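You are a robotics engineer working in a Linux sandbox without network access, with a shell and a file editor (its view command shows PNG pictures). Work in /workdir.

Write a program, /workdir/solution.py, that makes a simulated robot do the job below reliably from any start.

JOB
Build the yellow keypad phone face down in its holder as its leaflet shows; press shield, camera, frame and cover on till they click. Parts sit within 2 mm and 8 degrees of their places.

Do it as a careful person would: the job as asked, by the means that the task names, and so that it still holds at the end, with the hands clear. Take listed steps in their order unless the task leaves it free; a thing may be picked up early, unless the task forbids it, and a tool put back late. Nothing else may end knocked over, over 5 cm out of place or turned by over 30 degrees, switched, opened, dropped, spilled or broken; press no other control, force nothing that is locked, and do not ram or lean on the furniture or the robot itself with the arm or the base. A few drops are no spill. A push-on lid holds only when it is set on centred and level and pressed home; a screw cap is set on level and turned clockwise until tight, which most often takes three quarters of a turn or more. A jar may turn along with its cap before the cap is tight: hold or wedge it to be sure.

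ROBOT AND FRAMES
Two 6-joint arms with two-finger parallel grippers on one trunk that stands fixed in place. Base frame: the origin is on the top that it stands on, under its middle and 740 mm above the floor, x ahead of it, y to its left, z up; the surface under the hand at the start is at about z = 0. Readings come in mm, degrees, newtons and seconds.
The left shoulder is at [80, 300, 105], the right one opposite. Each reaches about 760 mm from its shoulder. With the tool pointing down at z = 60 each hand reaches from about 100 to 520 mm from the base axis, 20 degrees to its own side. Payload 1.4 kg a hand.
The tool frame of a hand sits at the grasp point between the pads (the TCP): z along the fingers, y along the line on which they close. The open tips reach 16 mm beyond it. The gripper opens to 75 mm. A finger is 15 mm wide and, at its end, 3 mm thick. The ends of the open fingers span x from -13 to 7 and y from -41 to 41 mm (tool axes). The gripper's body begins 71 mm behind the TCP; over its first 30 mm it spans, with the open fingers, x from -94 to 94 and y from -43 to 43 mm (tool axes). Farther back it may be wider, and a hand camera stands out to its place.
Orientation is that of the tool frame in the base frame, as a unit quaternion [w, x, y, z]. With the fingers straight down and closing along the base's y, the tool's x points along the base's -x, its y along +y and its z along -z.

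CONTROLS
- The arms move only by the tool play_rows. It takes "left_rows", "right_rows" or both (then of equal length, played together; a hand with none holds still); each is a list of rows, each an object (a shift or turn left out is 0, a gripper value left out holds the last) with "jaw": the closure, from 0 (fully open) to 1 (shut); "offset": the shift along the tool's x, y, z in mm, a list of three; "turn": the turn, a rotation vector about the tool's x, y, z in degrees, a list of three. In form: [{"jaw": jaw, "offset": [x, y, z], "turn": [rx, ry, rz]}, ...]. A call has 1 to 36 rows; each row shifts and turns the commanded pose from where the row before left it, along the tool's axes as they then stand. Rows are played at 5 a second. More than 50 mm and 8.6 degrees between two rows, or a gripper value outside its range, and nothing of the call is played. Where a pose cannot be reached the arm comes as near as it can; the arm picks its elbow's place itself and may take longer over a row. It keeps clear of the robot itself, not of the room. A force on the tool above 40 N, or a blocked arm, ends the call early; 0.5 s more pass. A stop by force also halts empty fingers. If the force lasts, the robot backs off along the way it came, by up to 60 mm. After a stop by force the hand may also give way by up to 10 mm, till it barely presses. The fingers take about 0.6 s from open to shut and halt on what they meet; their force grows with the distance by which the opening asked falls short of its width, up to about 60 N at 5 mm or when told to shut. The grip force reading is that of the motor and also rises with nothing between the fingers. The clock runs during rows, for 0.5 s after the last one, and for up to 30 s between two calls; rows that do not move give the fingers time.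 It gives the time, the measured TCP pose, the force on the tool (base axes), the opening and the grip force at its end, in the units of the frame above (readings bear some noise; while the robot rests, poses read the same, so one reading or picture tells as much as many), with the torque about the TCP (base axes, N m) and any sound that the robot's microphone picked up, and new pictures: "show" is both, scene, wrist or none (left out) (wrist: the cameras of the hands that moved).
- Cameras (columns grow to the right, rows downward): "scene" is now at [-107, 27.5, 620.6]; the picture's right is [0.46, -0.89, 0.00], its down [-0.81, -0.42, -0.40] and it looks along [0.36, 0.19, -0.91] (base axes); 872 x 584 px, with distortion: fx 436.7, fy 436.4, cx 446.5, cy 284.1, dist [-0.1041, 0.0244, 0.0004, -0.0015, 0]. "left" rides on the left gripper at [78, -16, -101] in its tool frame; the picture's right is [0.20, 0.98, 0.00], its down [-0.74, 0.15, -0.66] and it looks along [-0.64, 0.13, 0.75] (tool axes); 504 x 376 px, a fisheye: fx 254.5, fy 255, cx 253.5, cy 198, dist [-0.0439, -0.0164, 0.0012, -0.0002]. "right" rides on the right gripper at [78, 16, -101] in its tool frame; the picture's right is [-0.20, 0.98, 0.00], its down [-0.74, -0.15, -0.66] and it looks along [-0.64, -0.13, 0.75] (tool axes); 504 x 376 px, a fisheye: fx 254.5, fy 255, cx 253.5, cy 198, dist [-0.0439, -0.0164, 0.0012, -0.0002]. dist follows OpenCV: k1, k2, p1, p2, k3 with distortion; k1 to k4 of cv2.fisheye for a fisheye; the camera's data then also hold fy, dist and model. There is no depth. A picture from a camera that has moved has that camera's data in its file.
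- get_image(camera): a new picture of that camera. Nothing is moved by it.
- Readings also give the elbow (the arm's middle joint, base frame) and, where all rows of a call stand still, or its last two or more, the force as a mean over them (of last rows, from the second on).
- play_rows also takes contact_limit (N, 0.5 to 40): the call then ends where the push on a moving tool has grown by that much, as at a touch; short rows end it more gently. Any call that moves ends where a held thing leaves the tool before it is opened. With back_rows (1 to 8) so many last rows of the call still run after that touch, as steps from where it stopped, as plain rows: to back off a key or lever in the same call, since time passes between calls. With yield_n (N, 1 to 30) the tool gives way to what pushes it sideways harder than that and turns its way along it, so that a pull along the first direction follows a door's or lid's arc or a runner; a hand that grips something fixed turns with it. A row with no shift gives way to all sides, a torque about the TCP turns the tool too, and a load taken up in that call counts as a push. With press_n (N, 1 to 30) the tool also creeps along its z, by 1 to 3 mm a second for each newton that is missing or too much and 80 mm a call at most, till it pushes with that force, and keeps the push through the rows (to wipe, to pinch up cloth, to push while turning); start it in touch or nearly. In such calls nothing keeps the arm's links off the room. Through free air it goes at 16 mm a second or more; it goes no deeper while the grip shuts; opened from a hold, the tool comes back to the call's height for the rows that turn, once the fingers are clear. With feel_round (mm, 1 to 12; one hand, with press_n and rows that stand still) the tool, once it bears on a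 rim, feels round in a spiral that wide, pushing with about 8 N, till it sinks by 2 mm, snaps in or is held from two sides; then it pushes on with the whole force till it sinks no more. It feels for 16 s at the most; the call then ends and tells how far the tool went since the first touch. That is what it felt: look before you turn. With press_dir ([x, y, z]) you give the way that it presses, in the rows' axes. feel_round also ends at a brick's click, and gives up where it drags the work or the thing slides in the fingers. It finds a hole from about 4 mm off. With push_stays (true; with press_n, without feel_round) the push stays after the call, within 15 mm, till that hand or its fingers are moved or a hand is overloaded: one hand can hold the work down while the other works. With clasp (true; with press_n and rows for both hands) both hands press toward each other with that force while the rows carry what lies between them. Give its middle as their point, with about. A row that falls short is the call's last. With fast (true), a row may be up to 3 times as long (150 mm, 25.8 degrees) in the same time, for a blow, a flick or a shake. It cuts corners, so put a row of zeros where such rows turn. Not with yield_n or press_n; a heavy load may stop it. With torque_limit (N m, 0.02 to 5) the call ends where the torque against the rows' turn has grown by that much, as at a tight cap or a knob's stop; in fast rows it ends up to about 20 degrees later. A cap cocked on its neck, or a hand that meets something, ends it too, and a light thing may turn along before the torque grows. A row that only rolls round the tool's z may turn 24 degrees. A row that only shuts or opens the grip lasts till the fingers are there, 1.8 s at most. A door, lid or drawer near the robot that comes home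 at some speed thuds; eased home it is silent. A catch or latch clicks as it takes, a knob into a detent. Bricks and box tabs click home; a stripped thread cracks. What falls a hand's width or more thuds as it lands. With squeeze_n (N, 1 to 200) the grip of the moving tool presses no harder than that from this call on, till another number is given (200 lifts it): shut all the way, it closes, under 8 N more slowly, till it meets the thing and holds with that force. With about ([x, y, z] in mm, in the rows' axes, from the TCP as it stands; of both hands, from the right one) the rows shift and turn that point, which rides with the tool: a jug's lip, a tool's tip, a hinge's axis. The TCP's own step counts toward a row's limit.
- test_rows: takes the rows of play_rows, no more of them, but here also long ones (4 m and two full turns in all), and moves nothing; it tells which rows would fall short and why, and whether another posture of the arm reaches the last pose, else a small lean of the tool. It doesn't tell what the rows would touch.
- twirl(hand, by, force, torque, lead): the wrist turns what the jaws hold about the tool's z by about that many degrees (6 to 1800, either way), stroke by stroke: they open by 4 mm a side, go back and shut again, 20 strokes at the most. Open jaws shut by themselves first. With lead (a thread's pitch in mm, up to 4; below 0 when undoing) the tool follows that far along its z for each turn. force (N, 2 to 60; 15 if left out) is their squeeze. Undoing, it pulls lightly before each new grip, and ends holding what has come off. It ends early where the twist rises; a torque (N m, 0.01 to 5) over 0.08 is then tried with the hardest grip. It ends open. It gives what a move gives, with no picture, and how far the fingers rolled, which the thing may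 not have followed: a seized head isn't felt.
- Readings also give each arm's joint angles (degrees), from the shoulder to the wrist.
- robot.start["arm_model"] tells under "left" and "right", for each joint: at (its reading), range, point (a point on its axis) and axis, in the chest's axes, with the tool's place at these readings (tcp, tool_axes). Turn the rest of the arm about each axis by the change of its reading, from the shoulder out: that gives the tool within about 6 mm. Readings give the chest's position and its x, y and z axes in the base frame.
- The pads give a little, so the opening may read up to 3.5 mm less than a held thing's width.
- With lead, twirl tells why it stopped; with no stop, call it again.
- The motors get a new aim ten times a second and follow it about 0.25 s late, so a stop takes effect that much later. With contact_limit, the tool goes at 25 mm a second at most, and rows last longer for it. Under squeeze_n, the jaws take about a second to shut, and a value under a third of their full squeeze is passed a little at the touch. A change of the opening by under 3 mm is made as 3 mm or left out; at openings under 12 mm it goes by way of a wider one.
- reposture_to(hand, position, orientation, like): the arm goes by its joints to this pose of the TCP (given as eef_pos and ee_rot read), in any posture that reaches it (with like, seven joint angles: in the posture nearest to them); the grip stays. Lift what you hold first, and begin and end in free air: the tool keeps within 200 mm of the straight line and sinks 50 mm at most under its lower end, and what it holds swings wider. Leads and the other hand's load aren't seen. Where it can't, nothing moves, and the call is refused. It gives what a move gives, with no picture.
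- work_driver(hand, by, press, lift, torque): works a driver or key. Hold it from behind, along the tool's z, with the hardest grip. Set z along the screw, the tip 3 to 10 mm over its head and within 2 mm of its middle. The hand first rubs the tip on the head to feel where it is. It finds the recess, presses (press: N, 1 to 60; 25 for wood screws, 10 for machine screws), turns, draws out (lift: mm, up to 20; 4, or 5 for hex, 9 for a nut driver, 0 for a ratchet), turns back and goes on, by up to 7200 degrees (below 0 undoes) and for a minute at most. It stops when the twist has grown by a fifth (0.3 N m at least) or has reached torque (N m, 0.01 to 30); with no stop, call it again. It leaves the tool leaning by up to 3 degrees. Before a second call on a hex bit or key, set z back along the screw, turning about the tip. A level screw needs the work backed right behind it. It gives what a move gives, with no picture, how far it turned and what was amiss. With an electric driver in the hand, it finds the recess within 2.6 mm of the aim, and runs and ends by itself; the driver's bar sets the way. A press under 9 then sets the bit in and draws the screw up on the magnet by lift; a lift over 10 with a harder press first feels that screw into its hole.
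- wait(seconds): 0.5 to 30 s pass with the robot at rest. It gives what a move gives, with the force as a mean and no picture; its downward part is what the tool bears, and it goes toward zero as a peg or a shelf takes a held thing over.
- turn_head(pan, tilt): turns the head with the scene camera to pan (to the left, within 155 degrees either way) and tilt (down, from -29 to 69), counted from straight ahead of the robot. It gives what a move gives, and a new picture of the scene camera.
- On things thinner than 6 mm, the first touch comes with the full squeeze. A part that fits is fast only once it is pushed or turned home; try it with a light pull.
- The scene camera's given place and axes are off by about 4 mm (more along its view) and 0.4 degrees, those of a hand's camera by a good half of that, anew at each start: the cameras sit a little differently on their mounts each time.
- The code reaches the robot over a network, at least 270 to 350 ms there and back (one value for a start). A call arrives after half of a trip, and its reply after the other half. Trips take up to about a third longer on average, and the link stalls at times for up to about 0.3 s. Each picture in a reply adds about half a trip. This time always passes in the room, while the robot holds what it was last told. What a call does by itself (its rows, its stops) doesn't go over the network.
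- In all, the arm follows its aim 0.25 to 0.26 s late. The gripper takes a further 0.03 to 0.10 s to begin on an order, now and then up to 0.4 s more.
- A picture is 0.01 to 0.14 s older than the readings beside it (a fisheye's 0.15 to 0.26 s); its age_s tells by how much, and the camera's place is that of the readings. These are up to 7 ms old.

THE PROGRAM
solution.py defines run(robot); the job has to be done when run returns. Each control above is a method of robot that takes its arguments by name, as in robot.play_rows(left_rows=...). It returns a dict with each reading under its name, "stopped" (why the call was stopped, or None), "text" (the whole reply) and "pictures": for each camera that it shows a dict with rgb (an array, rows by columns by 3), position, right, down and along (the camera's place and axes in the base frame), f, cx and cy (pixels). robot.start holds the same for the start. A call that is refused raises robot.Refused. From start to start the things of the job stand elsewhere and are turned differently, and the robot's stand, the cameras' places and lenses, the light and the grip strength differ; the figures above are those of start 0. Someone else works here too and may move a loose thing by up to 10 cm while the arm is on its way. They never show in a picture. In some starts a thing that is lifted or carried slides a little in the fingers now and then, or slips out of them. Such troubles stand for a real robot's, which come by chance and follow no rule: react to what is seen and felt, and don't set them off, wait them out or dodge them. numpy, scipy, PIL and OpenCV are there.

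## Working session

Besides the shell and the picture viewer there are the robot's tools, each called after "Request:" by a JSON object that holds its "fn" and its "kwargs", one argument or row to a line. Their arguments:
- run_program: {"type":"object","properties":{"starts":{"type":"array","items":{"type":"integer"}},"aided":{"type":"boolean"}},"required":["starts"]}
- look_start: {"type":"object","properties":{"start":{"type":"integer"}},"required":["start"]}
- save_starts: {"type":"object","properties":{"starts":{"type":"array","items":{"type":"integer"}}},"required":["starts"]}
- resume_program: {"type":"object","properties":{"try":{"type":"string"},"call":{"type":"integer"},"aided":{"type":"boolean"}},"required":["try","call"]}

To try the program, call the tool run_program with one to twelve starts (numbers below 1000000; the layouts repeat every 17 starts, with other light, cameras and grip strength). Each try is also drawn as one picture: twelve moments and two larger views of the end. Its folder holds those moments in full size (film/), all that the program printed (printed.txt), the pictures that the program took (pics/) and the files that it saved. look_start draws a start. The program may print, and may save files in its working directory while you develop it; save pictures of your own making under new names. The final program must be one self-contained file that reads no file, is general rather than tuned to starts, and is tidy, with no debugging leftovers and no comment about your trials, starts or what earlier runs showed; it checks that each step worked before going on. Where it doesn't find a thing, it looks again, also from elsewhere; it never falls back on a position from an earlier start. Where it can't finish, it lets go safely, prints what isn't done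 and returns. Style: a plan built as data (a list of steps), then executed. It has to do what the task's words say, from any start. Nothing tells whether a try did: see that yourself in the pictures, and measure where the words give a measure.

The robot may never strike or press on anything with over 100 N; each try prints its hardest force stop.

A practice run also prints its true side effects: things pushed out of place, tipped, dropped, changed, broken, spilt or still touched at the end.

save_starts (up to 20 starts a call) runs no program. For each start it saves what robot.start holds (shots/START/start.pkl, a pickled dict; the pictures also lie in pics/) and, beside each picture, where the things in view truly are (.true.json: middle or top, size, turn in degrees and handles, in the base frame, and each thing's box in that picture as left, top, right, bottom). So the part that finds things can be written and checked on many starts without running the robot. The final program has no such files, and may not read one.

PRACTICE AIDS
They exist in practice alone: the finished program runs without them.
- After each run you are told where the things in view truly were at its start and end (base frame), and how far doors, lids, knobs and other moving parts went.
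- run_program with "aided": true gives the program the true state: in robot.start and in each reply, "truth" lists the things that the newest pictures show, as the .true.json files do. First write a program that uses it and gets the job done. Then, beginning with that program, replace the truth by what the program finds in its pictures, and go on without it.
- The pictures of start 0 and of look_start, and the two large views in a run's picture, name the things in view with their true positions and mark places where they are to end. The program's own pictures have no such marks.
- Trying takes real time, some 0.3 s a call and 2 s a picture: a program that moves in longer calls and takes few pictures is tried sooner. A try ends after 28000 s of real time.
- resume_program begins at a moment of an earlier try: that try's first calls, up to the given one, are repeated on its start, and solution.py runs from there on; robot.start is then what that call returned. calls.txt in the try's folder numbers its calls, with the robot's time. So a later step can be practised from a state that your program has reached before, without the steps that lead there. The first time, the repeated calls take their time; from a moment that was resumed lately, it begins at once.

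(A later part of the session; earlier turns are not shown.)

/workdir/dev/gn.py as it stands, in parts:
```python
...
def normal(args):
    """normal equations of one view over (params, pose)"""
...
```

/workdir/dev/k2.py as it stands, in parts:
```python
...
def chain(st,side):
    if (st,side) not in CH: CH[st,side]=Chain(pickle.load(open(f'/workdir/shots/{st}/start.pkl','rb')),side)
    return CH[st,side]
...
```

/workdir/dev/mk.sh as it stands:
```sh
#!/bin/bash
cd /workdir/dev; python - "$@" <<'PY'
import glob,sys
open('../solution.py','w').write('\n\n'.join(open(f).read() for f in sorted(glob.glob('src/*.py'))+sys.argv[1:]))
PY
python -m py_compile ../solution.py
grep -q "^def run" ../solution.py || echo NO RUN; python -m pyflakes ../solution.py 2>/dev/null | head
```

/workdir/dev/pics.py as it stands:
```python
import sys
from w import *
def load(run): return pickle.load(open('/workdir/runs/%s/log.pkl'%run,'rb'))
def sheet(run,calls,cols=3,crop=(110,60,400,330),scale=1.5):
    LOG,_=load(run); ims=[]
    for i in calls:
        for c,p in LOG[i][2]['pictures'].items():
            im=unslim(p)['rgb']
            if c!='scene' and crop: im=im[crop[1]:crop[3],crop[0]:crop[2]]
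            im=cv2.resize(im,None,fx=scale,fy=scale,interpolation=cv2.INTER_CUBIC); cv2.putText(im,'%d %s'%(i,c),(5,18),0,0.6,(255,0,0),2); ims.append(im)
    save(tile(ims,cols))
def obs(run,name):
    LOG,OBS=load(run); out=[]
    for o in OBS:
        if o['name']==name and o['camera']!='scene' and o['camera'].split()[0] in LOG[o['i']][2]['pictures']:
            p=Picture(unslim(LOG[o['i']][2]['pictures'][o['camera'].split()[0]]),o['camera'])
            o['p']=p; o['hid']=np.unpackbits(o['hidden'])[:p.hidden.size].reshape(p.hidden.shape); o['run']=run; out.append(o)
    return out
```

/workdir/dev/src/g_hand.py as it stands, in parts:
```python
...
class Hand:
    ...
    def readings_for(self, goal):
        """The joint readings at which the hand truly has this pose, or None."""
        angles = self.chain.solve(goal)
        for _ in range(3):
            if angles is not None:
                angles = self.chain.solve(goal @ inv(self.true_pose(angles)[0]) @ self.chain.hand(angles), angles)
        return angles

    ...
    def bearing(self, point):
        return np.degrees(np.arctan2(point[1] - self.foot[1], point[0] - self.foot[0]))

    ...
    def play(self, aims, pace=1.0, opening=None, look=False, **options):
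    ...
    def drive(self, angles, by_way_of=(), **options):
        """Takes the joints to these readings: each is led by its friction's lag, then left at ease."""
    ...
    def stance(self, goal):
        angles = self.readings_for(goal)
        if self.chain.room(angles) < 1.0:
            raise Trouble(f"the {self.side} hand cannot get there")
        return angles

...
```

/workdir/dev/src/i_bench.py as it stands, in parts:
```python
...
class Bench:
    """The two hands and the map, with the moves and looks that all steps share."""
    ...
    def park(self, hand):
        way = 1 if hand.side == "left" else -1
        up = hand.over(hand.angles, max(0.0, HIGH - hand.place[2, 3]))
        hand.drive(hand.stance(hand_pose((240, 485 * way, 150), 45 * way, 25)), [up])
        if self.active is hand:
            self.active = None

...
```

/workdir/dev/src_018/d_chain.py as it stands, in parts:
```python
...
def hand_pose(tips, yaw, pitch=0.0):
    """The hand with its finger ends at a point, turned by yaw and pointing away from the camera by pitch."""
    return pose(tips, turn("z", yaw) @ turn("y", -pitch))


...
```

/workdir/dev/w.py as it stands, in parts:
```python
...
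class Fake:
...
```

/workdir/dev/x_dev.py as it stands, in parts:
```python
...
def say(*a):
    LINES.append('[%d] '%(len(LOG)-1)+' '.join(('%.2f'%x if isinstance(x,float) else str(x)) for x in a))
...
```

```bash
cd /workdir/runs/020_start0; awk -F'[][]' '$2>=0 && $2<=360' lines.txt | grep -v "   see" | cut -c1-210 | grep -v scout | head -170
```

```text
[0] ===== survey
[7] ===== take_stock
[9] stock {'shell': 0.83, 'board': 0.68, 'frame': 0.77, 'cover': 0.81}
[11] stock {'earpiece': 0.82, 'keypad': 0.94, 'display': 0.09, 'camera': 0.83, 'shield': 0.14, 'motor': 0.78, 'lamp': 0.05, 'sim': 0.8, 'speaker': 0.86, 'battery': 0.83}
[11] ===== gauge_fingers
[17]   touch battery [ 0.58 -0.02 -0.13 -0.11 -0.46 -0.02] [0.9, 0.8, 3.7]
[17]   feel battery -0.13
[21]   touch holder [ 0.32 -0.64  0.21  0.26  0.71  0.09] [-1.3, 1.3, 1.8]
[21]   feel holder 0.21
[26]   touch board [-1.1  -0.08 -0.58 -0.32  0.46  0.34] [-1.8, -1.3, 1.1]
[26]   feel board -0.58
[29] ===== fit shell
[29] left shell kind (0, 90) hold [ 0.    0.9   1.65  0.    0.   90.  ] open 68 clear 8.51 to holder [ 0.  0. 22.  0.  0.  0.] cost 6.48
[32]   pick err [ 0.2  -0.72 -0.95  0.16  0.09  0.4 ]
[34]   in hand [-0.13 -0.04 -0.96  0.16 -0.09  0.2 ] 55.20
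[35]   in hand [-0.12 -0.06 -1.02  0.25 -0.11  0.21] 55.20
[37]   lined [ 0.94  1.77  9.71  1.38 -0.58  0.25] 0
[38]   down  [ 0.09 -0.49  0.29 -0.24  0.09  0.17] [ 0.09 -0.49] True [-1.8, 0.5, 2.8] [[345.0, 170.0, 27.0], [22.0, 31.0], -90.0, 0]
[44] RESULT shell [-0.12 -0.44  0.51 -0.05  0.13  0.21] 3 [[345.0, 170.0, 27.0], [22.0, 31.0], -90.0, 0]
[44] ===== fit earpiece
[44] left earpiece kind (0, 90) hold [ 0.   0.9  1.5  0.   0.  90. ] open 28 clear 8.45 to shell [ 0.  55.9  1.6  0.   0.   0. ] cost 9.28
[50]   pick err [ 0.26 -0.23  0.48 -0.02 -0.42  0.04]
[52]   in hand [ 0.17 -0.02  0.31  0.01 -0.41  0.  ] 15.10
[53]   in hand [ 0.25 -0.02  0.26  0.01 -0.36  0.01] 15.10
[61]   lined [ 1.11  2.36 12.92  1.76 -0.49 -0.08] 6
[62]   down  [ 0.31  0.19 -0.2  -0.42  0.28 -0.08] [0.34 0.06] True [-3.2, 1.0, 0.8] [[400.0, 170.0, 26.0], [24.0, 28.0], -90.0, 1]
[68] RESULT earpiece [-0.11 -0.21 -0.08 -0.61  0.83  0.56] 3 [[400.0, 170.0, 25.0], [24.0, 27.0], -90.0, 0]
[68] ===== fit keypad
[68] left keypad kind (1, 90) hold [0.9 0.  2.7 0.  0.  0. ] open 59 clear 9.53 to shell [  0.  -31.9   0.2   0.    0.    0. ] cost 8.23
[74]   pick err [-0.16 -0.36  0.54  0.18 -0.33  0.04]
[76]   in hand [0.23 0.01 0.27 0.1  0.52 0.06] 46.20
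[77]   in hand [0.31 0.03 0.12 0.2  0.34 0.1 ] 46.20
[82]   lined [ 1.62  2.29 10.53  1.92 -0.93 -0.02] 3
[83]   down  [-0.26 -0.22  0.4  -0.15  0.57 -0.03] [-0.26 -0.22] True [-1.5, 0.9, 1.6] [[313.0, 170.0, 26.0], [23.0, 29.0], -90.0, 1]
[89] RESULT keypad [-0.17  0.22 -0.57 -0.27 -0.11  0.08] 3 [[313.0, 170.0, 25.0], [22.0, 27.0], -90.0, 0]
[89] ===== fit display
[93]  confirm display 0.76 [164.25 163.85  -2.65  -0.46  -0.   -85.18] 0.42 3 [[162.0, 165.0, 2.0], [0.0, 4.0], -85.0, 0]
[99]  confirm display 0.00 [178.36 162.47  11.69  -4.5   -2.45 -90.86] 4.60 3 [[83.0, 126.0, 2.0], [0.0, 4.0], -85.0, 0]
[109]  confirm display 0.19 [ 252.37 -167.11    0.27    0.9     4.26    0.26] 4.35 3 [[83.0, 126.0, 2.0], [0.0, 4.0], -85.0, 0]
[119]  confirm display 0.21 [ 251.23 -163.89   -4.88  -40.06    0.74 -173.93] 25.94 3 [[83.0, 126.0, 2.0], [0.0, 4.0], -85.0, 0]
[123]  confirm display 0.11 [373.15 172.23  12.29  25.7    2.59 176.97] 16.61 3 [[83.0, 126.0, 2.0], [0.0, 4.0], -85.0, 0]
[126]  confirm display 0.19 [375.2  171.4    2.39 -29.93  59.56 157.61] 45.71 3 [[83.0, 126.0, 2.0], [0.0, 4.0], -85.0, 0]
[130]  confirm display 0.74 [ 83.86 124.75   0.07   0.56   1.6  -85.04] 1.55 3 [[83.0, 126.0, 2.0], [0.0, 4.0], -85.0, 0]
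[136]  confirm display 0.69 [ 84.3  124.42  -0.07  -0.42   0.96 -85.2 ] 0.95 3 [[83.0, 126.0, 2.0], [0.0, 4.0], -85.0, 0]
[136]  FOUND display None [ 84.27 124.4   -0.    -0.01   0.02 -85.19] [[83.0, 126.0, 2.0], [0.0, 4.0], -85.0, 0]
[137] left display kind (0, 90) hold [ 0.    0.9   0.95  0.    0.   90.  ] open 54 clear 0.94 to shell [ 0.  21.1  1.6  0.   0.   0. ] cost 7.32
[141]   feel display 0.34
[141]   pick err [ 0.72  0.45 -0.86  0.92  0.54  0.42]
[143]   in hand [ 0.6  -0.04 -0.77  0.12  0.    0.02] 41.20
[144]   in hand [ 0.71 -0.02 -0.96  0.23  0.39  0.06] 41.20
[149]   lined [ 0.88  2.07 10.14  1.42 -0.45  0.13] 3
[150]   down  [ 0.13  0.06 -0.01 -0.44  0.15  0.15] [0.13 0.05] True [-1.7, 1.2, 1.0] [[366.0, 170.0, 26.0], [23.0, 28.0], -90.0, 0]
[156] RESULT display [ 0.05  0.33 -0.27 -0.05  0.11  0.12] 3 [[366.0, 170.0, 25.0], [24.0, 27.0], -90.0, 0]
[156] ===== check shell earpiece keypad display
[159] RESULT shell [ 0.17 -0.25  0.41 -0.01 -0.21 -0.1 ] 3 [[345.0, 170.0, 27.0], [22.0, 31.0], -90.0, 0]
[159] RESULT earpiece [-0.18 -0.22  0.33  3.6  -0.16  0.98] 3 [[401.0, 170.0, 25.0], [24.0, 27.0], -90.0, 0]
[159] RESULT keypad [-0.09 -0.   -0.42  0.39  0.03  0.07] 3 [[313.0, 170.0, 25.0], [22.0, 27.0], -90.0, 0]
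[159] RESULT display [-0.    0.08  0.04  0.11  0.13  0.21] 3 [[366.0, 170.0, 25.0], [24.0, 27.0], -90.0, 0]
[159] ===== fit board
[159] left board kind (0, 90) hold [ 0.    0.9  -0.85  0.    0.   90.  ] open 60 clear 5.71 to shell [ 0.   -0.1   6.15  0.    0.    0.  ] cost 5.87
[162]   pick err [ 0.29 -0.37  0.05  0.22 -0.54  0.23]
[164]   in hand [ 0.19 -0.02  0.06  0.14 -0.57  0.23] 47.00
[165]   in hand [ 0.26 -0.01 -0.08  0.2  -0.65  0.22] 47.00
[171]   lined [ 0.69  2.03 10.37  1.55 -0.49  0.04] 4
[172]   down  [-0.33 -0.44 -0.49 -0.29  0.18  0.05] [-0.23 -0.78] True [-1.4, 0.9, 1.3] [[344.0, 170.0, 29.0], [28.0, 31.0], -90.0, 0]
[177]   lined [ 0.46  0.53  4.43  0.63 -0.2   0.17] 4
[178]   down  [-0.17 -0.47 -0.6  -0.26  0.08  0.19] [-0.05 -0.88] True [-0.1, 0.4, 1.5] [[344.0, 170.0, 29.0], [28.0, 31.0], -90.0, 0]
[182]   lined [ 0.57  1.24  6.75  1.16 -0.54 -0.02] 3
[183]   down  [-0.   -0.22  0.54  0.05  0.04 -0.04] [-0.   -0.22] True [-0.1, 0.5, 0.7] [[345.0, 170.0, 31.0], [29.0, 32.0], -90.0, 0]
[189] RESULT board [-0.08 -0.29 -0.42 -0.14 -0.17  0.04] 3 [[344.0, 170.0, 29.0], [28.0, 31.0], -90.0, 0]
[189] ===== fit camera
[189] left camera kind (0, 90) hold [ 0.    0.9   1.45  0.    0.   90.  ] open 21 clear 8.23 to board [ 0.  53.2  1.1  0.   0.   0. ] cost 9.46
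[193]   pick err [-0.64  0.21 -0.   -0.28  0.15  0.02]
[195]   in hand [-0.67  0.01 -0.63 -0.    0.07 -0.01] 7.80
[196]   in hand [-0.63  0.01 -0.66 -0.01  0.03 -0.02] 7.80
[203]   lined [ 0.68  1.08  6.19  1.07 -0.41  0.21] 5
[204]   down  [ 0.27  0.11  0.55  0.3  -0.23  0.22] [0.27 0.11] True [-0.5, 1.1, 3.7] [[397.0, 170.0, 33.0], [31.0, 35.0], -90.0, 0]
[210] RESULT camera [ 0.31 -0.16  1.5   1.92 -2.9   2.06] 3 [[397.0, 170.0, 32.0], [30.0, 34.0], -90.0, 0]
[210] ===== press camera
[214]   touch camera [ 0.34 -0.27 -0.68 -0.05  0.61  0.07] [-1.1, 0.7, 3.5]
[215]   press 8 [ 0.28 -0.01 -1.69  0.    0.7   0.22] [-0.4, -0.6, 7.9] []
[216]   press 14 [ 0.11  0.22 -3.08  0.03  0.85  0.17] [0.8, 0.2, 14.0] []
[217]   press 20 [ 0.25  0.07 -5.05  0.11  1.06  0.17] [0.1, -0.6, 18.3] ['heard: snap']
[219] PRESSED camera True
[219] ===== fit shield
[222]  confirm shield 0.88 [427.21 240.57  -0.21   0.6   -1.08 173.5 ] 0.81 3 [[425.0, 242.0, 2.0], [0.0, 4.0], -6.0, 0]
[225]  confirm shield 0.91 [427.03 240.6    0.4    0.79  -2.48 173.69] 1.71 3 [[425.0, 242.0, 2.0], [0.0, 4.0], -6.0, 0]
[225]  FOUND shield None [426.97 240.57   0.02   0.01  -0.06 173.72] [[425.0, 242.0, 2.0], [0.0, 4.0], -6.0, 0]
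[225] left shield kind (1, 270) hold [ -0.9   0.    0.9   0.    0.  180. ] open 30 clear 0.90 to board [  7.   33.2   1.2   0.    0.  180. ] cost 8.60
[228]   feel shield -0.29
[228]   pick err [-0.43 -0.7  -0.96 -0.18  0.08  0.43]
[230]   in hand [-0.43 -0.02 -0.96 -0.01 -0.33  0.04] 17.60
[231]   in hand [-0.42 -0.04 -0.93 -0.02 -0.51  0.11] 17.60
[234]   lined [-1.14 -1.65 11.33 -1.61  1.28  0.06] 1
[235]   down  [-0.21  0.02  0.5  -0.16  0.26 -0.03] [-0.21  0.02] True [-1.7, 1.9, 2.1] [[378.0, 163.0, 32.0], [30.0, 35.0], -90.0, 1]
[241] RESULT shield [0.2  0.25 1.39 0.39 0.16 0.  ] 3 [[378.0, 163.0, 32.0], [30.0, 34.0], -90.0, 0]
[241] ===== press shield
[246]   touch shield [-0.04  0.35  0.14  0.44 -0.84 -0.3 ] [-2.0, 1.0, 1.6]
[247]   press 8 [ 0.15  0.43 -1.04  0.42 -0.81 -0.27] [-1.4, 1.2, 6.9] []
[248]   press 14 [-0.22 -0.13 -2.08  0.48 -0.75 -0.42] [1.4, 0.6, 11.7] []
[249]   press 20 [-0.55  0.14 -3.24  0.5  -0.44 -0.35] [-0.8, 1.0, 18.0] []
[250]   press 26 [-0.18 -0.05 -5.07  0.52 -0.39 -0.35] [0.5, -0.2, 23.2] ['heard: snap']
[252] PRESSED shield True
[252] ===== fit motor
[252] left motor kind (0, 90) hold [ 0.    0.9   2.16  3.93 -3.93 89.94] open 19 clear 2.36 to board [-16.   33.1   1.1   0.    0.    0. ] cost 14.53
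[255]   feel motor -0.74
[262]   pick err [ 0.32  0.04 -0.53  0.13  0.08 -0.44]
[264]   in hand [ 0.61 -0.01 -0.62  0.01  0.14  0.02] 6.20
[265]   in hand [ 0.59 -0.01 -0.68  0.02  0.1   0.01] 6.20
[271]   lined [ 1.02  1.64 11.31  1.85 -1.02  0.13] 4
[272]   down  [ 0.47 -0.22  1.1  -0.02 -0.44  0.22] [ 0.47 -0.22] True [-2.1, 0.3, 1.4] [[378.0, 185.0, 33.0], [30.0, 35.0], -90.0, 2]
[278] RESULT motor [ 0.1   0.15  0.55 -0.45  1.66  0.56] 3 [[378.0, 185.0, 31.0], [29.0, 34.0], -90.0, 0]
[278] ===== fit lamp
[281]  confirm lamp 0.60 [458.84 -29.21   7.56   0.35  -0.31  -0.72] 0.47 3 [[457.0, -27.0, 8.0], [6.0, 10.0], 88.0, 0]
[284]  confirm lamp 0.53 [458.08 -28.62   7.65   0.33  13.77  -7.43] 13.76 3 [[457.0, -27.0, 8.0], [6.0, 10.0], 88.0, 0]
[284]  FOUND lamp small rack [457.74 -28.59   6.7    0.01   0.3   -7.46] [[457.0, -27.0, 8.0], [6.0, 10.0], 88.0, 0]
[284] TROUBLE no hand can take the lamp
[294]  confirm lamp 0.00 [334.53 -31.32   4.61  26.75   0.32   0.17] 26.75 3 [[457.0, -27.0, 8.0], [6.0, 10.0], 88.0, 0]
[303]  confirm lamp 0.17 [399.19 182.38  28.05  -3.01   0.74 -52.19] 3.00 3 [[457.0, -27.0, 8.0], [6.0, 10.0], 88.0, 0]
[315]  confirm lamp on its side -0.15 [383.7  147.98  30.17  -0.14  -0.34  -2.19] 0.37 3 [[457.0, -27.0, 8.0], [6.0, 10.0], 88.0, 0]
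[318]  confirm lamp 0.53 [458.81 -29.7    7.55  -0.22  -0.33  -3.38] 0.40 3 [[457.0, -27.0, 8.0], [6.0, 10.0], 88.0, 0]
[321]  confirm lamp 0.50 [458.68 -29.46   7.42  -0.24  -0.85  -2.07] 0.88 3 [[457.0, -27.0, 8.0], [6.0, 10.0], 88.0, 0]
[321]  FOUND lamp small rack [458.7  -29.44   6.5    0.03   0.01  -2.07] [[457.0, -27.0, 8.0], [6.0, 10.0], 88.0, 0]
[322] left lamp kind (1, 90) hold [  6.13   0.     2.91   0.   -15.     0.  ] open 20 clear 1.19 to housing rack [43.   0.3  6.   0.   0.  90. ] cost 35.24
[325]   feel lamp -0.51
[326] TROUBLE the fingers do not get round the lamp
[328] right lamp kind (1, 90) hold [  4.89   0.     2.36   0.   -10.     0.  ] open 20 clear 1.06 to small rack [-35.2 -90.1  13.    0.    0.  135. ] cost 46.84
[333]   feel lamp 0.65
[338] TROUBLE the fingers do not get round the lamp
[340] right lamp kind (1, 90) hold [  4.89   0.     2.36   0.   -10.     0.  ] open 20 clear 1.28 to small rack [-35.2 -90.1  13.    0.    0.  135. ] cost 61.83
[344]   feel lamp 0.54
[348] TROUBLE the fingers do not get round the lamp
[350] right lamp kind (1, 90) hold [  4.89   0.     2.36   0.   -10.     0.  ] open 20 clear 1.39 to small rack [-35.2 -90.1  13.    0.    0.  135. ] cost 76.83
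[353]   feel lamp 0.36
```

```bash
cd /workdir/runs/020_start0; awk -F'[][]' '$2>=350 && $2<=800' lines.txt | grep -v "   see" | cut -c1-190 | grep -v scout | grep -v confirm | head -110; cd /workdir/dev; python -c "
from pics import *
sheet('020_start0',[279,280,281,282,283,284],crop=(150,90,350,260),scale=2.5)"
```

```text
[350] right lamp kind (1, 90) hold [  4.89   0.     2.36   0.   -10.     0.  ] open 20 clear 1.39 to small rack [-35.2 -90.1  13.    0.    0.  135. ] cost 76.83
[353]   feel lamp 0.36
[363]   pick err [-1.65 -0.58 -0.95 -0.02  0.11  0.23]
[365]   in hand [-2.23  0.01 -0.93 -0.    0.46 -0.  ] 6.70
[371] left lamp kind (0, 270) hold [ -0.    -0.9    1.25  -0.    -0.   -90.  ] open 20 clear 1.12 to board [-16.   53.2   1.1   0.    0.  180. ] cost 7.52
[375]   feel lamp -0.35
[376]   pick err [ 0.66 -0.72  0.54 -0.23 -0.21  0.32]
[378]   in hand [ 0.45 -0.01  0.1   0.   -0.19  0.  ] 6.70
[379]   in hand [ 0.45 -0.01  0.13  0.01 -0.17 -0.  ] 6.70
[385]   lined [-0.6  -1.12  9.4  -1.07  0.45 -0.04] 4
[386]   down  [-0.2  -0.03  0.63  0.31  0.12 -0.02] [-0.2  -0.03] True [-2.6, 0.2, 1.9] [[397.0, 185.0, 32.0], [30.0, 35.0], 180.0, 1]
[392] RESULT lamp [-0.24  0.45  1.03  1.04  0.19  0.42] 3 [[397.0, 185.0, 31.0], [29.0, 33.0], 180.0, 0]
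[392] left lamp kind (0, 270) hold [ -0.    -0.9    1.25  -0.    -0.   -90.  ] open 14 clear 0.33 to board [-16.   53.2   1.1   0.    0.  180. ] cost 13.94
[396]   pick err [ 0.19 -0.59 -0.11 -0.42  1.11  0.28]
[398]   in hand [ 0.46 -0.   -0.02 -0.    1.18  0.01] 6.70
[399]   in hand [ 0.54  0.   -0.15 -0.01  1.03  0.01] 6.70
[405]   lined [-0.42 -1.75 11.17 -1.61  0.71  0.03] 4
[406]   down  [ 0.12  0.17  0.98 -0.15  0.14  0.05] [0.12 0.17] True [-1.1, 0.7, 2.9] [[398.0, 185.0, 31.0], [29.0, 33.0], 180.0, 2]
[412] RESULT lamp [-0.04  0.23  1.02  0.23  2.08 -0.68] 3 [[397.0, 185.0, 31.0], [29.0, 33.0], 180.0, 0]
[412] left lamp kind (0, 270) hold [ -0.    -0.9    1.34  -0.    -0.   -90.  ] open 14 clear 0.30 to board [-16.   53.2   1.1   0.    0.  180. ] cost 14.85
[426]   pick err [-1.57  0.13 -0.61 -0.29  1.2   0.39]
[428]   in hand [-1.21  0.01 -0.3   0.    1.1   0.  ] 6.70
[429]   in hand [-1.21  0.02 -0.41 -0.    0.99  0.  ] 6.70
[437]   lined [-0.17 -1.27  8.9  -1.46  0.1  -0.12] 6
[438]   down  [ 0.12 -0.    1.09 -0.22 -0.35 -0.23] [ 0.12 -0.  ] True [-1.9, 0.3, 2.2] [[397.0, 186.0, 31.0], [29.0, 34.0], 180.0, 3]
[444] RESULT lamp [ 0.11  0.06  1.05  1.08 -0.31 -0.49] 3 [[397.0, 186.0, 31.0], [29.0, 33.0], 180.0, 0]
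[444] left lamp kind (0, 270) hold [ -0.    -0.9    1.36  -0.    -0.   -90.  ] open 14 clear 0.30 to board [-16.   53.2   1.1   0.    0.  180. ] cost 15.06
[448]   pick err [ 0.17 -0.15  0.44  0.14  1.18  0.78]
[450]   in hand [ 0.25  0.    0.48  0.01  0.94 -0.  ] 7.00
[451]   in hand [ 0.32  0.01  0.4   0.01  0.78 -0.01] 7.00
[456]   lined [-0.81 -1.67  9.97 -1.55  1.13  0.21] 3
[457]   down  [-0.1   0.02  0.8  -0.08  0.59  0.22] [-0.1   0.02] True [-2.9, 1.5, 0.6] [[397.0, 185.0, 31.0], [29.0, 33.0], -180.0, 0]
[463] RESULT lamp [-0.23  0.02  0.91  0.69  0.98  0.18] 3 [[397.0, 185.0, 31.0], [29.0, 33.0], -180.0, 0]
[463] left lamp kind (0, 270) hold [ -0.   -0.9   1.4  -0.   -0.  -90. ] open 14 clear 0.30 to board [-16.   53.2   1.1   0.    0.  180. ] cost 15.38
[466]   pick err [-0.11  0.54  0.49 -0.42  1.82 -0.07]
[468]   in hand [-0.26 -0.    0.46 -0.    2.09  0.01] 6.70
[469]   in hand [-0.3   0.    0.56 -0.    1.68  0.  ] 6.70
[473]   lined [-0.64 -1.63 11.04 -1.41  0.46  0.01] 2
[474]   down  [-0.09  0.16  0.71  0.22 -0.04  0.1 ] [-0.09  0.16] True [-3.4, 1.1, 2.7] [[397.0, 185.0, 31.0], [29.0, 33.0], -180.0, 2]
[480] RESULT lamp [-0.16  0.39  0.92  1.15  1.19 -0.33] 3 [[397.0, 185.0, 31.0], [29.0, 33.0], -180.0, 0]
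[480] left lamp kind (0, 270) hold [ -0.    -0.9    1.49  -0.    -0.   -90.  ] open 14 clear 0.30 to board [-16.   53.2   1.1   0.    0.  180. ] cost 16.27
[484]   pick err [ 0.03 -0.04 -0.34 -0.67  2.35 -0.15]
[486]   in hand [ 0.1   0.   -0.24 -0.01  2.3   0.01] 6.70
[487]   in hand [ 0.16  0.   -0.27 -0.01  2.06  0.01] 6.70
[492]   lined [-0.3  -1.39 10.54 -1.55  0.5  -0.1 ] 3
[493]   down  [-0.02  0.12  0.8  -0.07 -0.   -0.11] [-0.02  0.12] True [-2.8, 0.6, 1.9] [[397.0, 185.0, 31.0], [29.0, 34.0], 180.0, 2]
[499] RESULT lamp [-0.19  0.26  0.88  1.04  1.71 -0.44] 3 [[397.0, 185.0, 31.0], [29.0, 33.0], -180.0, 0]
[499] left lamp kind (0, 270) hold [ -0.    -0.9    1.63  -0.    -0.   -90.  ] open 14 clear 0.30 to board [-16.   53.2   1.1   0.    0.  180. ] cost 17.71
[502]   pick err [-0.63 -0.39 -0.25  0.56  1.5   0.5 ]
[504]   in hand [-0.26 -0.   -0.44  0.01  0.97 -0.  ] 6.70
[505]   in hand [-0.29 -0.   -0.51  0.01  0.7   0.  ] 6.70
[509]   lined [-0.27 -1.44 10.27 -1.46  0.33  0.08] 2
[510]   down  [-0.02  0.08  0.62  0.21 -0.22  0.01] [-0.02  0.08] True [-1.0, -1.1, 2.2] [[398.0, 185.0, 31.0], [29.0, 33.0], 180.0, 2]
[516] RESULT lamp [-0.14  0.08  0.97  0.69  1.55 -0.37] 3 [[398.0, 185.0, 31.0], [29.0, 33.0], 180.0, 0]
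[516] left lamp kind (0, 270) hold [ -0.   -0.9   1.5  -0.   -0.  -90. ] open 14 clear 0.30 to board [-16.   53.2   1.1   0.    0.  180. ] cost 16.46
[522]   pick err [ 0.01 -0.29  0.61  0.05  2.38  0.07]
[524]   in hand [ 0.17  0.    0.73  0.    2.38 -0.  ] 6.70
[525]   in hand [ 0.05  0.01  0.82  0.    2.35 -0.01] 6.70
[532]   lined [-0.66 -1.49  8.84 -1.31  0.43  0.14] 5
[533]   down  [-0.17  0.19  0.53 -0.    0.01  0.09] [-0.17  0.19] True [-1.3, 0.2, 3.4] [[397.0, 185.0, 31.0], [29.0, 33.0], -180.0, 2]
[539] RESULT lamp [-0.26  0.32  0.79  0.11  0.69  0.94] 3 [[397.0, 185.0, 31.0], [29.0, 33.0], 180.0, 0]
[539] ===== fit sim
[539] left sim kind (1, 90) hold [  3.3    0.     0.89   0.   -20.     0.  ] open 27 clear 5.35 to board [  0.  -10.    1.1   0.    0.    0. ] cost 30.71
[551]   pick err [-1.48  0.78  1.34 -0.38 -0.28  0.02]
[553] TROUBLE the left arm stopped short: stopped in row 3 (left hand): the held thing left the tool; the commanded pose is now the measured one
[562]  FOUND sim small rack [485.   -26.44  13.29   0.03  -0.   -85.65] [[483.0, -25.0, 13.0], [13.0, 14.0], -86.0, 0]
[562] left sim kind (1, 90) hold [  3.3    0.     0.89   0.   -20.     0.  ] open 27 clear 5.43 to board [  0.  -10.    1.1   0.    0.    0. ] cost 30.68
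[574]   pick err [-1.3   1.36 -0.66  0.36  0.41  0.2 ]
[575] TROUBLE the fingers did not close on the sim
[577] left sim kind (0, 90) hold [  0.     2.66   0.39  15.69 -15.69  89.  ] open 37 clear 4.88 to board [  0.  -10.    1.1   0.    0.    0. ] cost 37.79
[584] TROUBLE the fingers do not get round the sim
[586] left sim kind (1, 90) hold [  2.14   0.    -0.11   0.   -20.     0.  ] open 27 clear 4.38 to board [  0.  -10.    1.1   0.    0.    0. ] cost 45.67
[593]   pick err [ 0.56 -0.15 -0.31 -0.48 -0.32 -0.26]
[594] TROUBLE the fingers did not close on the sim
[596] left sim kind (0, 90) hold [  0.     2.14  -0.11  15.69 -15.69  89.  ] open 37 clear 4.31 to board [  0.  -10.    1.1   0.    0.    0. ] cost 52.78
[609]   pick err [-1.2   0.61  3.09 -0.41 -0.45  0.05]
[610] TROUBLE the fingers did not close on the sim
[612] left sim kind (1, 90) hold [  2.14   0.    -0.11   0.   -20.     0.  ] open 27 clear 4.21 to board [  0.  -10.    1.1   0.    0.    0. ] cost 60.67
[624]   pick err [-0.17  0.71  1.49 -0.71 -0.62 -0.15]
[625] TROUBLE the fingers did not close on the sim
[628] right sim kind (1, 270) hold [ -2.88   0.     0.4   38.96  -0.   175.73] open 27 clear 4.17 to board [  0.  -10.    1.1   0.    0.    0. ] cost 63.01
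[639]   pick err [-0.39  0.06  0.54 -0.33 -0.26 -0.12]
[640] TROUBLE the fingers did not close on the sim
[643] left sim kind (0, 90) hold [  0.     2.14  -0.11  15.69 -15.69  89.  ] open 37 clear 4.10 to board [  0.  -10.    1.1   0.    0.    0. ] cost 67.79
[647] TROUBLE the sim is not where it was
[656]  FOUND sim small rack [469.89 -23.83   6.56   0.03  -0.04 -81.09] [[467.0, -22.0, 6.0], [6.0, 7.0], -82.0, 0]
[656] right sim kind (0, 90) hold [  0.     0.87   1.97  11.77 -11.77  89.44] open 37 clear 0.30 to small rack [ 42.1 116.6  13.    0.    0.    0. ] cost 90.23
[662]   feel sim 0.08
[662]   pick err [-1.3  -0.14 -0.27 -0.13  0.15  0.12]
[663] TROUBLE the fingers did not close on the sim
[665] right sim kind (0, 90) hold [  0.     0.87   1.92  11.77 -11.77  89.44] open 37 clear 0.30 to small rack [ 42.1 116.6  13.    0.    0.    0. ] cost 104.77
[669]   feel sim 0.36
[669]   pick err [ 1.63  0.45 -0.15  0.55 -0.58 -0.  ]
[670] TROUBLE the fingers did not close on the sim
[672] right sim kind (0, 90) hold [  0.     0.87   1.83  11.77 -11.77  89.44] open 37 clear 0.30 to small rack [ 42.1 116.6  13.    0.    0.    0. ] cost 118.84
[674] TROUBLE the sim is not where it was
[766]  FOUND sim None [243.44 -98.67  21.5   -9.26   0.87  52.98] [[431.0, -33.0, -735.0], [-735.0, -734.0], 85.0, 180]
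[766] left sim kind (1, 270) hold [ -0.9   0.   -2.3   0.    0.  180. ] open 27 clear 16.64 to board [  0.  -10.    1.1   0.    0.    0. ] cost 25.98
[768] TROUBLE the sim is not where it was
```

View /workdir/tmp/a.png

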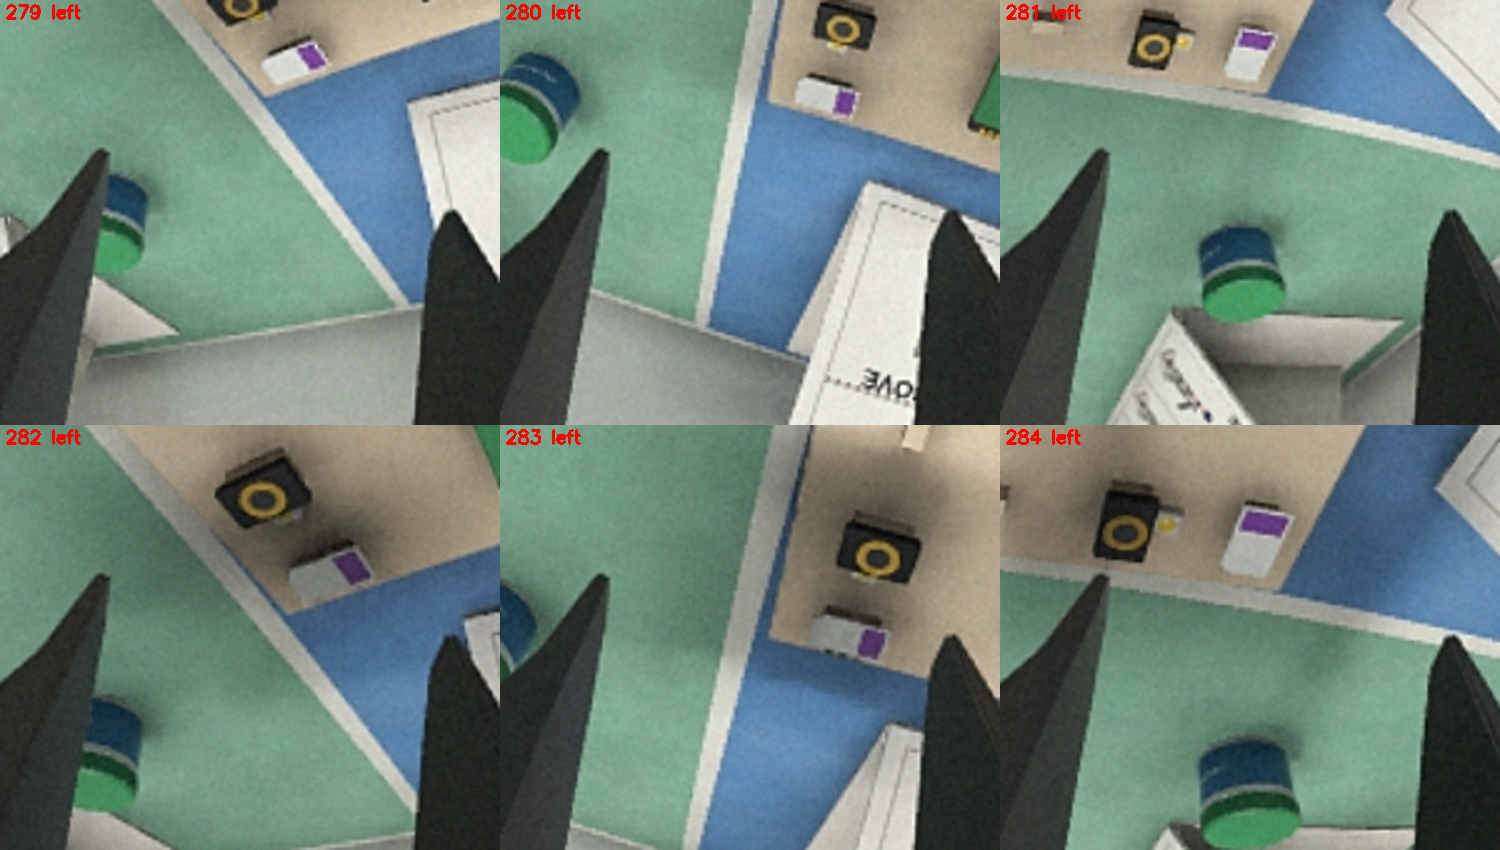

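```bash
cd /workdir/runs; for d in 019_start* 020_start* 021_start1 022_start1 023_start1; do echo $d $(stat -c %y $d/printed.txt | cut -c12-19) $(wc -l < $d/calls.txt) $(ls $d/pics | wc -l) $(tail -1 $d/lines.txt) $(tail -1 $d/calls.txt | cut -c1-40); done; ls -la --time-style=full-iso 020_start0 | head -20; ls -la --time-style=full-iso 020_start0/pics | sed -n '4,6p;$p'; du -sh .; df -h /workdir | tail -1
```

```text
019_start0 20:47:31 7 16 [7] END cpu 3.65 7 17.2 s turn_head
019_start1 20:47:49 7 16 [7] END cpu 3.62 7 17.0 s turn_head
019_start10 20:47:30 7 16 [7] END cpu 3.72 7 17.9 s turn_head
019_start14 20:48:19 7 16 [7] END cpu 3.95 7 17.2 s turn_head
019_start2 20:47:29 7 16 [7] END cpu 3.80 7 17.2 s turn_head
019_start3 20:48:18 7 16 [7] END cpu 3.85 7 17.7 s turn_head
019_start4 20:47:30 7 16 [7] END cpu 3.61 7 17.3 s turn_head
019_start5 20:48:11 7 16 [7] END cpu 3.63 7 16.9 s turn_head
019_start6 20:47:58 7 16 [7] END cpu 3.72 7 17.2 s turn_head
019_start7 20:47:59 7 16 [7] END cpu 3.77 7 18.2 s turn_head
019_start8 20:47:59 7 16 [7] END cpu 3.83 7 17.4 s turn_head
019_start9 20:48:21 7 16 [7] END cpu 3.79 7 17.5 s turn_head
020_start0 22:12:49 893 1460 [893] END cpu 1294.75 893 3756.2 s play_rows
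020_start1 22:31:00 1225 2122 [1225] END cpu 1084.97 1225 3828.3 s play_rows
020_start14 21:37:19 627 1032 [627] END cpu 513.09 627 1996.3 s play_rows
020_start2 21:07:50 189 326 [189] END cpu 321.58 189 844.1 s play_rows
020_start8 21:28:59 506 842 [506] END cpu 525.66 506 1855.9 s play_rows
021_start1 22:58:36 1 6 [1] END cpu 0.37 1 3.4 s play_rows
022_start1 22:59:10 192 6 [192] END cpu 1.33 192 253.9 s play_rows
023_start1 23:04:03 179 6 [179] END cpu 0.79 179 283.0 s play_rows
total 263092
drwxr-xr-x  4 agent agent      4096 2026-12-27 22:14:15.244315901 +0000 .
drwxr-xr-x 75 agent agent      4096 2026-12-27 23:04:02.716441907 +0000 ..
-rw-r--r--  1 agent agent     20101 1970-01-01 00:00:00.000000000 +0000 calls.txt
drwxr-xr-x  2 agent agent      4096 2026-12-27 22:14:15.112315895 +0000 film
-rw-r--r--  1 agent agent   1509764 1970-01-01 00:00:00.000000000 +0000 film.png
-rw-r--r--  1 agent agent    208874 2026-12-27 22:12:54.682488263 +0000 lines.txt
-rw-r--r--  1 agent agent 267486012 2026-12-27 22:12:54.976312515 +0000 log.pkl
drwxr-xr-x  2 agent agent     49152 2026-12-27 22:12:45.997756711 +0000 pics
-rw-r--r--  1 agent agent       175 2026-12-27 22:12:49.120312268 +0000 printed.txt
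-rw-r--r--  1 agent agent    102886 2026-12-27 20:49:06.583386188 +0000 solution.py
-rw-r--r-- 1 agent agent    274 1970-01-01 00:00:00.000000000 +0000 000_left.json
-rw-r--r-- 1 agent agent 318525 1970-01-01 00:00:00.000000000 +0000 000_left.png
-rw-r--r-- 1 agent agent    274 1970-01-01 00:00:00.000000000 +0000 000_right.json
-rw-r--r-- 1 agent agent 235943 1970-01-01 00:00:00.000000000 +0000 971_right.png
5.0G	.
/dev/vda        252G  7.5G   74G  10% /
```

```bash
cd /workdir/dev; cat > x_fr.py <<'E'
def experiment(robot):
    B=Bench(robot); h=B.hands[1]; B.park(B.hands[0]); R=[]; rng=np.random.default_rng(int(abs(robot.start['right_eef_pos'][0])*10))
    for p,pitch in(((379,-12,70),0),((300,-150,70),0),((450,-27,70),20)):
        c=h.stance(hand_pose(p,h.bearing(np.array(p)),pitch)); h.drive(c)
        for mode,count in(({'contact_limit':40},34),({},14)):
            for n in range(count):
                aim=c+rng.normal(0,1,6)*(0.6,1.3,0.6,1,1,1.5)
                if n%3==2: aim=h.aim+rng.normal(0,0.3,6)
                t=h.reply['time']; t0=time.time()
                try: h.play([aim]*3,**mode)
                except Trouble as e: say(e)
                R.append((p[0],bool(mode),aim,h.angles.copy(),h.reply['right_contact_force'],h.reply['time']-t,time.time()-t0,h.reply['text']))
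    pickle.dump(R,open('fr.pkl','wb'))
E
./mk.sh x_dev.py x_fr.py
```

```text
(no output)
```

Request:
{"fn": "run_program", "kwargs": {
  "starts": [1,3],
  "aided": true
}}

```text
start 1: the program ran to its end; ended at 4 s after 1 calls; force stops 0; side effects: none; picture: runs/024_start1/film.png
truly, at the start (base frame, mm): front shell middle [387.0, 94.0, 18.0], turned -84.0 degrees; rubber keypad middle [184.0, -143.0, 16.0], turned -94.0 degrees; display module middle [455.0, -30.0, 6.0], turned -140.0 degrees; blue earpiece middle [156.0, -218.0, 15.0], turned -94.0 degrees; circuit board middle [378.0, 179.0, 15.0], turned -84.0 degrees; torch lamp middle [347.0, -212.0, 8.0], turned -12.0 degrees; vibration motor middle [306.0, -228.0, 16.0], turned -94.0 degrees; ringer speaker middle [346.0, -231.0, 15.0], turned -94.0 degrees; sim card middle [384.0, -233.0, 13.0], turned -94.0 degrees; green battery middle [351.0, -154.0, 16.0], turned -94.0 degrees; shield can middle [230.0, 27.0, 2.0], turned 141.0 degrees; square camera middle [231.0, -223.0, 15.0], turned -94.0 degrees; inner frame middle [369.0, 265.0, 18.0], turned -84.0 degrees; battery cover middle [361.0, 351.0, 17.0], turned -84.0 degrees; zoom lens middle [330.0, -372.0, 48.0], turned -90.0 degrees; housing rack middle [374.0, 222.0, 7.0], turned -84.0 degrees
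truly, at the end (base frame, mm): front shell middle [387.0, 94.0, 18.0], turned -84.0 degrees; rubber keypad middle [184.0, -143.0, 16.0], turned -94.0 degrees; display module middle [455.0, -30.0, 6.0], turned -140.0 degrees; blue earpiece middle [156.0, -218.0, 15.0], turned -94.0 degrees; circuit board middle [378.0, 179.0, 15.0], turned -84.0 degrees; torch lamp middle [347.0, -212.0, 8.0], turned -12.0 degrees; vibration motor middle [306.0, -228.0, 16.0], turned -94.0 degrees; ringer speaker middle [346.0, -231.0, 15.0], turned -94.0 degrees; sim card middle [384.0, -233.0, 13.0], turned -94.0 degrees; green battery middle [351.0, -154.0, 16.0], turned -94.0 degrees; shield can middle [230.0, 27.0, 2.0], turned 141.0 degrees; square camera middle [231.0, -223.0, 15.0], turned -94.0 degrees; inner frame middle [369.0, 265.0, 18.0], turned -84.0 degrees; battery cover middle [361.0, 351.0, 17.0], turned -84.0 degrees; zoom lens middle [330.0, -372.0, 48.0], turned -90.0 degrees; clamp nut middle [315.0, -305.0, 12.0], turned -90.0 degrees
Traceback (most recent call last):
  File "solution.py", line 2035, in run
    try: experiment(robot)
         ~~~~~~~~~~^^^^^^^
  File "solution.py", line 2043, in experiment
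    c=h.stance(hand_pose(p,h.bearing(np.array(p)),pitch)); h.drive(c)
  File "solution.py", line 995, in stance
    raise Trouble(f"the {self.side} hand cannot get there")
<run_path>.Trouble: the right hand cannot get there

start 3: the program ran to its end; ended at 4 s after 1 calls; force stops 0; side effects: none; picture: runs/024_start3/film.png
truly, at the start (base frame, mm): front shell middle [370.0, -18.0, 18.0], turned -88.0 degrees; rubber keypad middle [277.0, -243.0, 16.0], turned -91.0 degrees; display module middle [182.0, -55.0, 2.0], turned -36.0 degrees; blue earpiece middle [254.0, -319.0, 15.0], turned -91.0 degrees; circuit board middle [367.0, 68.0, 15.0], turned -88.0 degrees; torch lamp middle [205.0, -221.0, 2.0], turned -97.0 degrees; vibration motor middle [404.0, -321.0, 16.0], turned -91.0 degrees; ringer speaker middle [444.0, -322.0, 15.0], turned -91.0 degrees; sim card middle [482.0, -322.0, 13.0], turned -91.0 degrees; green battery middle [445.0, -245.0, 16.0], turned -91.0 degrees; shield can middle [211.0, -121.0, 2.0], turned -55.0 degrees; square camera middle [329.0, -320.0, 15.0], turned -91.0 degrees; inner frame middle [365.0, 154.0, 18.0], turned -88.0 degrees; battery cover middle [362.0, 240.0, 17.0], turned -88.0 degrees; small parts rack middle [367.0, -279.0, 7.0], turned -91.0 degrees; sim tray packet middle [305.0, 375.0, 14.0], turned -15.0 degrees
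truly, at the end (base frame, mm): front shell middle [370.0, -18.0, 18.0], turned -88.0 degrees; rubber keypad middle [277.0, -243.0, 16.0], turned -91.0 degrees; display module middle [182.0, -55.0, 2.0], turned -36.0 degrees; blue earpiece middle [254.0, -319.0, 15.0], turned -91.0 degrees; circuit board middle [367.0, 68.0, 15.0], turned -88.0 degrees; torch lamp middle [205.0, -221.0, 2.0], turned -97.0 degrees; vibration motor middle [404.0, -321.0, 16.0], turned -91.0 degrees; ringer speaker middle [444.0, -322.0, 15.0], turned -91.0 degrees; sim card middle [482.0, -322.0, 13.0], turned -91.0 degrees; green battery middle [445.0, -245.0, 16.0], turned -91.0 degrees; shield can middle [211.0, -121.0, 2.0], turned -55.0 degrees; square camera middle [329.0, -320.0, 15.0], turned -91.0 degrees; inner frame middle [365.0, 154.0, 18.0], turned -88.0 degrees; battery cover middle [362.0, 240.0, 17.0], turned -88.0 degrees; small parts rack middle [367.0, -279.0, 7.0], turned -91.0 degrees; clamp nut middle [315.0, -405.0, 12.0], turned -90.0 degrees
Traceback (most recent call last):
  File "solution.py", line 2035, in run
    try: experiment(robot)
         ~~~~~~~~~~^^^^^^^
  File "solution.py", line 2043, in experiment
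    c=h.stance(hand_pose(p,h.bearing(np.array(p)),pitch)); h.drive(c)
  File "solution.py", line 995, in stance
    raise Trouble(f"the {self.side} hand cannot get there")
<run_path>.Trouble: the right hand cannot get there
```

```bash
cd /workdir/dev; sed -i 's/((379,-12,70),0),((300,-150,70),0),((450,-27,70),20)/((379,-12,55),3),((300,-150,60),0),((450,-27,60),25)/' x_fr.py; ./mk.sh x_dev.py x_fr.py; python - <<'E'
from w import *
st=pickle.load(open('/workdir/shots/1/start.pkl','rb'))
B=Bench(Fake(st)); h=B.hands[1]
print(h.chain.limits, h.chain.rest)
for p,pitch in(((379,-12,55),3),((300,-150,60),0),((450,-27,60),25)):
    print(h.readings_for(hand_pose(p,h.bearing(np.array(p)),pitch)))
E
```

```text
[[-148.  173.]
 [ -88.  118.]
 [   2.  175.]
 [ -88.   88.]
 [   2.  178.]
 [-118.  118.]] [ 0.55 26.27 73.84 81.67 89.47  0.64]
[41.87 45.81 51.72 79.48 89.39 -0.17]
[ 31.77  12.89 100.81  66.41  89.52  -0.23]
[34.8  30.87 77.05 47.16 89.46  0.04]
```

Request:
{"fn": "run_program", "kwargs": {
  "starts": [1,3],
  "aided": true
}}

```text
start 1: the program ran to its end; ended at 248 s after 148 calls; force stops 0; side effects: none; picture: runs/025_start1/film.png
truly, at the start (base frame, mm): front shell middle [387.0, 94.0, 18.0], turned -84.0 degrees; rubber keypad middle [184.0, -143.0, 16.0], turned -94.0 degrees; display module middle [455.0, -30.0, 6.0], turned -140.0 degrees; blue earpiece middle [156.0, -218.0, 15.0], turned -94.0 degrees; circuit board middle [378.0, 179.0, 15.0], turned -84.0 degrees; torch lamp middle [347.0, -212.0, 8.0], turned -12.0 degrees; vibration motor middle [306.0, -228.0, 16.0], turned -94.0 degrees; ringer speaker middle [346.0, -231.0, 15.0], turned -94.0 degrees; sim card middle [384.0, -233.0, 13.0], turned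 -94.0 degrees; green battery middle [351.0, -154.0, 16.0], turned -94.0 degrees; shield can middle [230.0, 27.0, 2.0], turned 141.0 degrees; square camera middle [231.0, -223.0, 15.0], turned -94.0 degrees; inner frame middle [369.0, 265.0, 18.0], turned -84.0 degrees; battery cover middle [361.0, 351.0, 17.0], turned -84.0 degrees; zoom lens middle [330.0, -372.0, 48.0], turned -90.0 degrees; housing rack middle [374.0, 222.0, 7.0], turned -84.0 degrees
truly, at the end (base frame, mm): front shell middle [387.0, 94.0, 18.0], turned -84.0 degrees; rubber keypad middle [184.0, -143.0, 16.0], turned -94.0 degrees; display module middle [455.0, -30.0, 6.0], turned -140.0 degrees; blue earpiece middle [156.0, -218.0, 15.0], turned -94.0 degrees; circuit board middle [378.0, 179.0, 15.0], turned -84.0 degrees; torch lamp middle [347.0, -212.0, 8.0], turned -12.0 degrees; vibration motor middle [306.0, -228.0, 16.0], turned -94.0 degrees; ringer speaker middle [346.0, -231.0, 15.0], turned -94.0 degrees; sim card middle [384.0, -233.0, 13.0], turned -94.0 degrees; green battery middle [351.0, -154.0, 16.0], turned -94.0 degrees; shield can middle [230.0, 27.0, 2.0], turned 141.0 degrees; square camera middle [231.0, -223.0, 15.0], turned -94.0 degrees; inner frame middle [369.0, 265.0, 18.0], turned -84.0 degrees; battery cover middle [361.0, 351.0, 17.0], turned -84.0 degrees; sim tray packet middle [305.0, 475.0, 14.0], turned -15.0 degrees; keypad phone leaflet middle [608.0, 95.0, 133.0], turned -88.0 degrees

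start 3: the program ran to its end; ended at 257 s after 148 calls; force stops 0; side effects: none; picture: runs/025_start3/film.png
truly, at the start (base frame, mm): front shell middle [370.0, -18.0, 18.0], turned -88.0 degrees; rubber keypad middle [277.0, -243.0, 16.0], turned -91.0 degrees; display module middle [182.0, -55.0, 2.0], turned -36.0 degrees; blue earpiece middle [254.0, -319.0, 15.0], turned -91.0 degrees; circuit board middle [367.0, 68.0, 15.0], turned -88.0 degrees; torch lamp middle [205.0, -221.0, 2.0], turned -97.0 degrees; vibration motor middle [404.0, -321.0, 16.0], turned -91.0 degrees; ringer speaker middle [444.0, -322.0, 15.0], turned -91.0 degrees; sim card middle [482.0, -322.0, 13.0], turned -91.0 degrees; green battery middle [445.0, -245.0, 16.0], turned -91.0 degrees; shield can middle [211.0, -121.0, 2.0], turned -55.0 degrees; square camera middle [329.0, -320.0, 15.0], turned -91.0 degrees; inner frame middle [365.0, 154.0, 18.0], turned -88.0 degrees; battery cover middle [362.0, 240.0, 17.0], turned -88.0 degrees; small parts rack middle [367.0, -279.0, 7.0], turned -91.0 degrees; sim tray packet middle [305.0, 375.0, 14.0], turned -15.0 degrees
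truly, at the end (base frame, mm): front shell middle [370.0, -18.0, 18.0], turned -88.0 degrees; rubber keypad middle [277.0, -243.0, 16.0], turned -91.0 degrees; display module middle [182.0, -55.0, 2.0], turned -36.0 degrees; blue earpiece middle [254.0, -319.0, 15.0], turned -91.0 degrees; circuit board middle [367.0, 68.0, 15.0], turned -88.0 degrees; torch lamp middle [205.0, -221.0, 2.0], turned -97.0 degrees; ringer speaker middle [444.0, -322.0, 15.0], turned -91.0 degrees; sim card middle [482.0, -322.0, 13.0], turned -91.0 degrees; green battery middle [445.0, -245.0, 16.0], turned -91.0 degrees; shield can middle [211.0, -121.0, 2.0], turned -55.0 degrees; square camera middle [329.0, -320.0, 15.0], turned -91.0 degrees; inner frame middle [365.0, 154.0, 18.0], turned -88.0 degrees; battery cover middle [362.0, 240.0, 17.0], turned -88.0 degrees; housing rack middle [366.0, 111.0, 7.0], turned -88.0 degrees; keypad phone leaflet middle [628.0, -107.0, 133.0], turned -91.0 degrees; sim tray packet middle [305.0, 375.0, 14.0], turned -15.0 degrees
```

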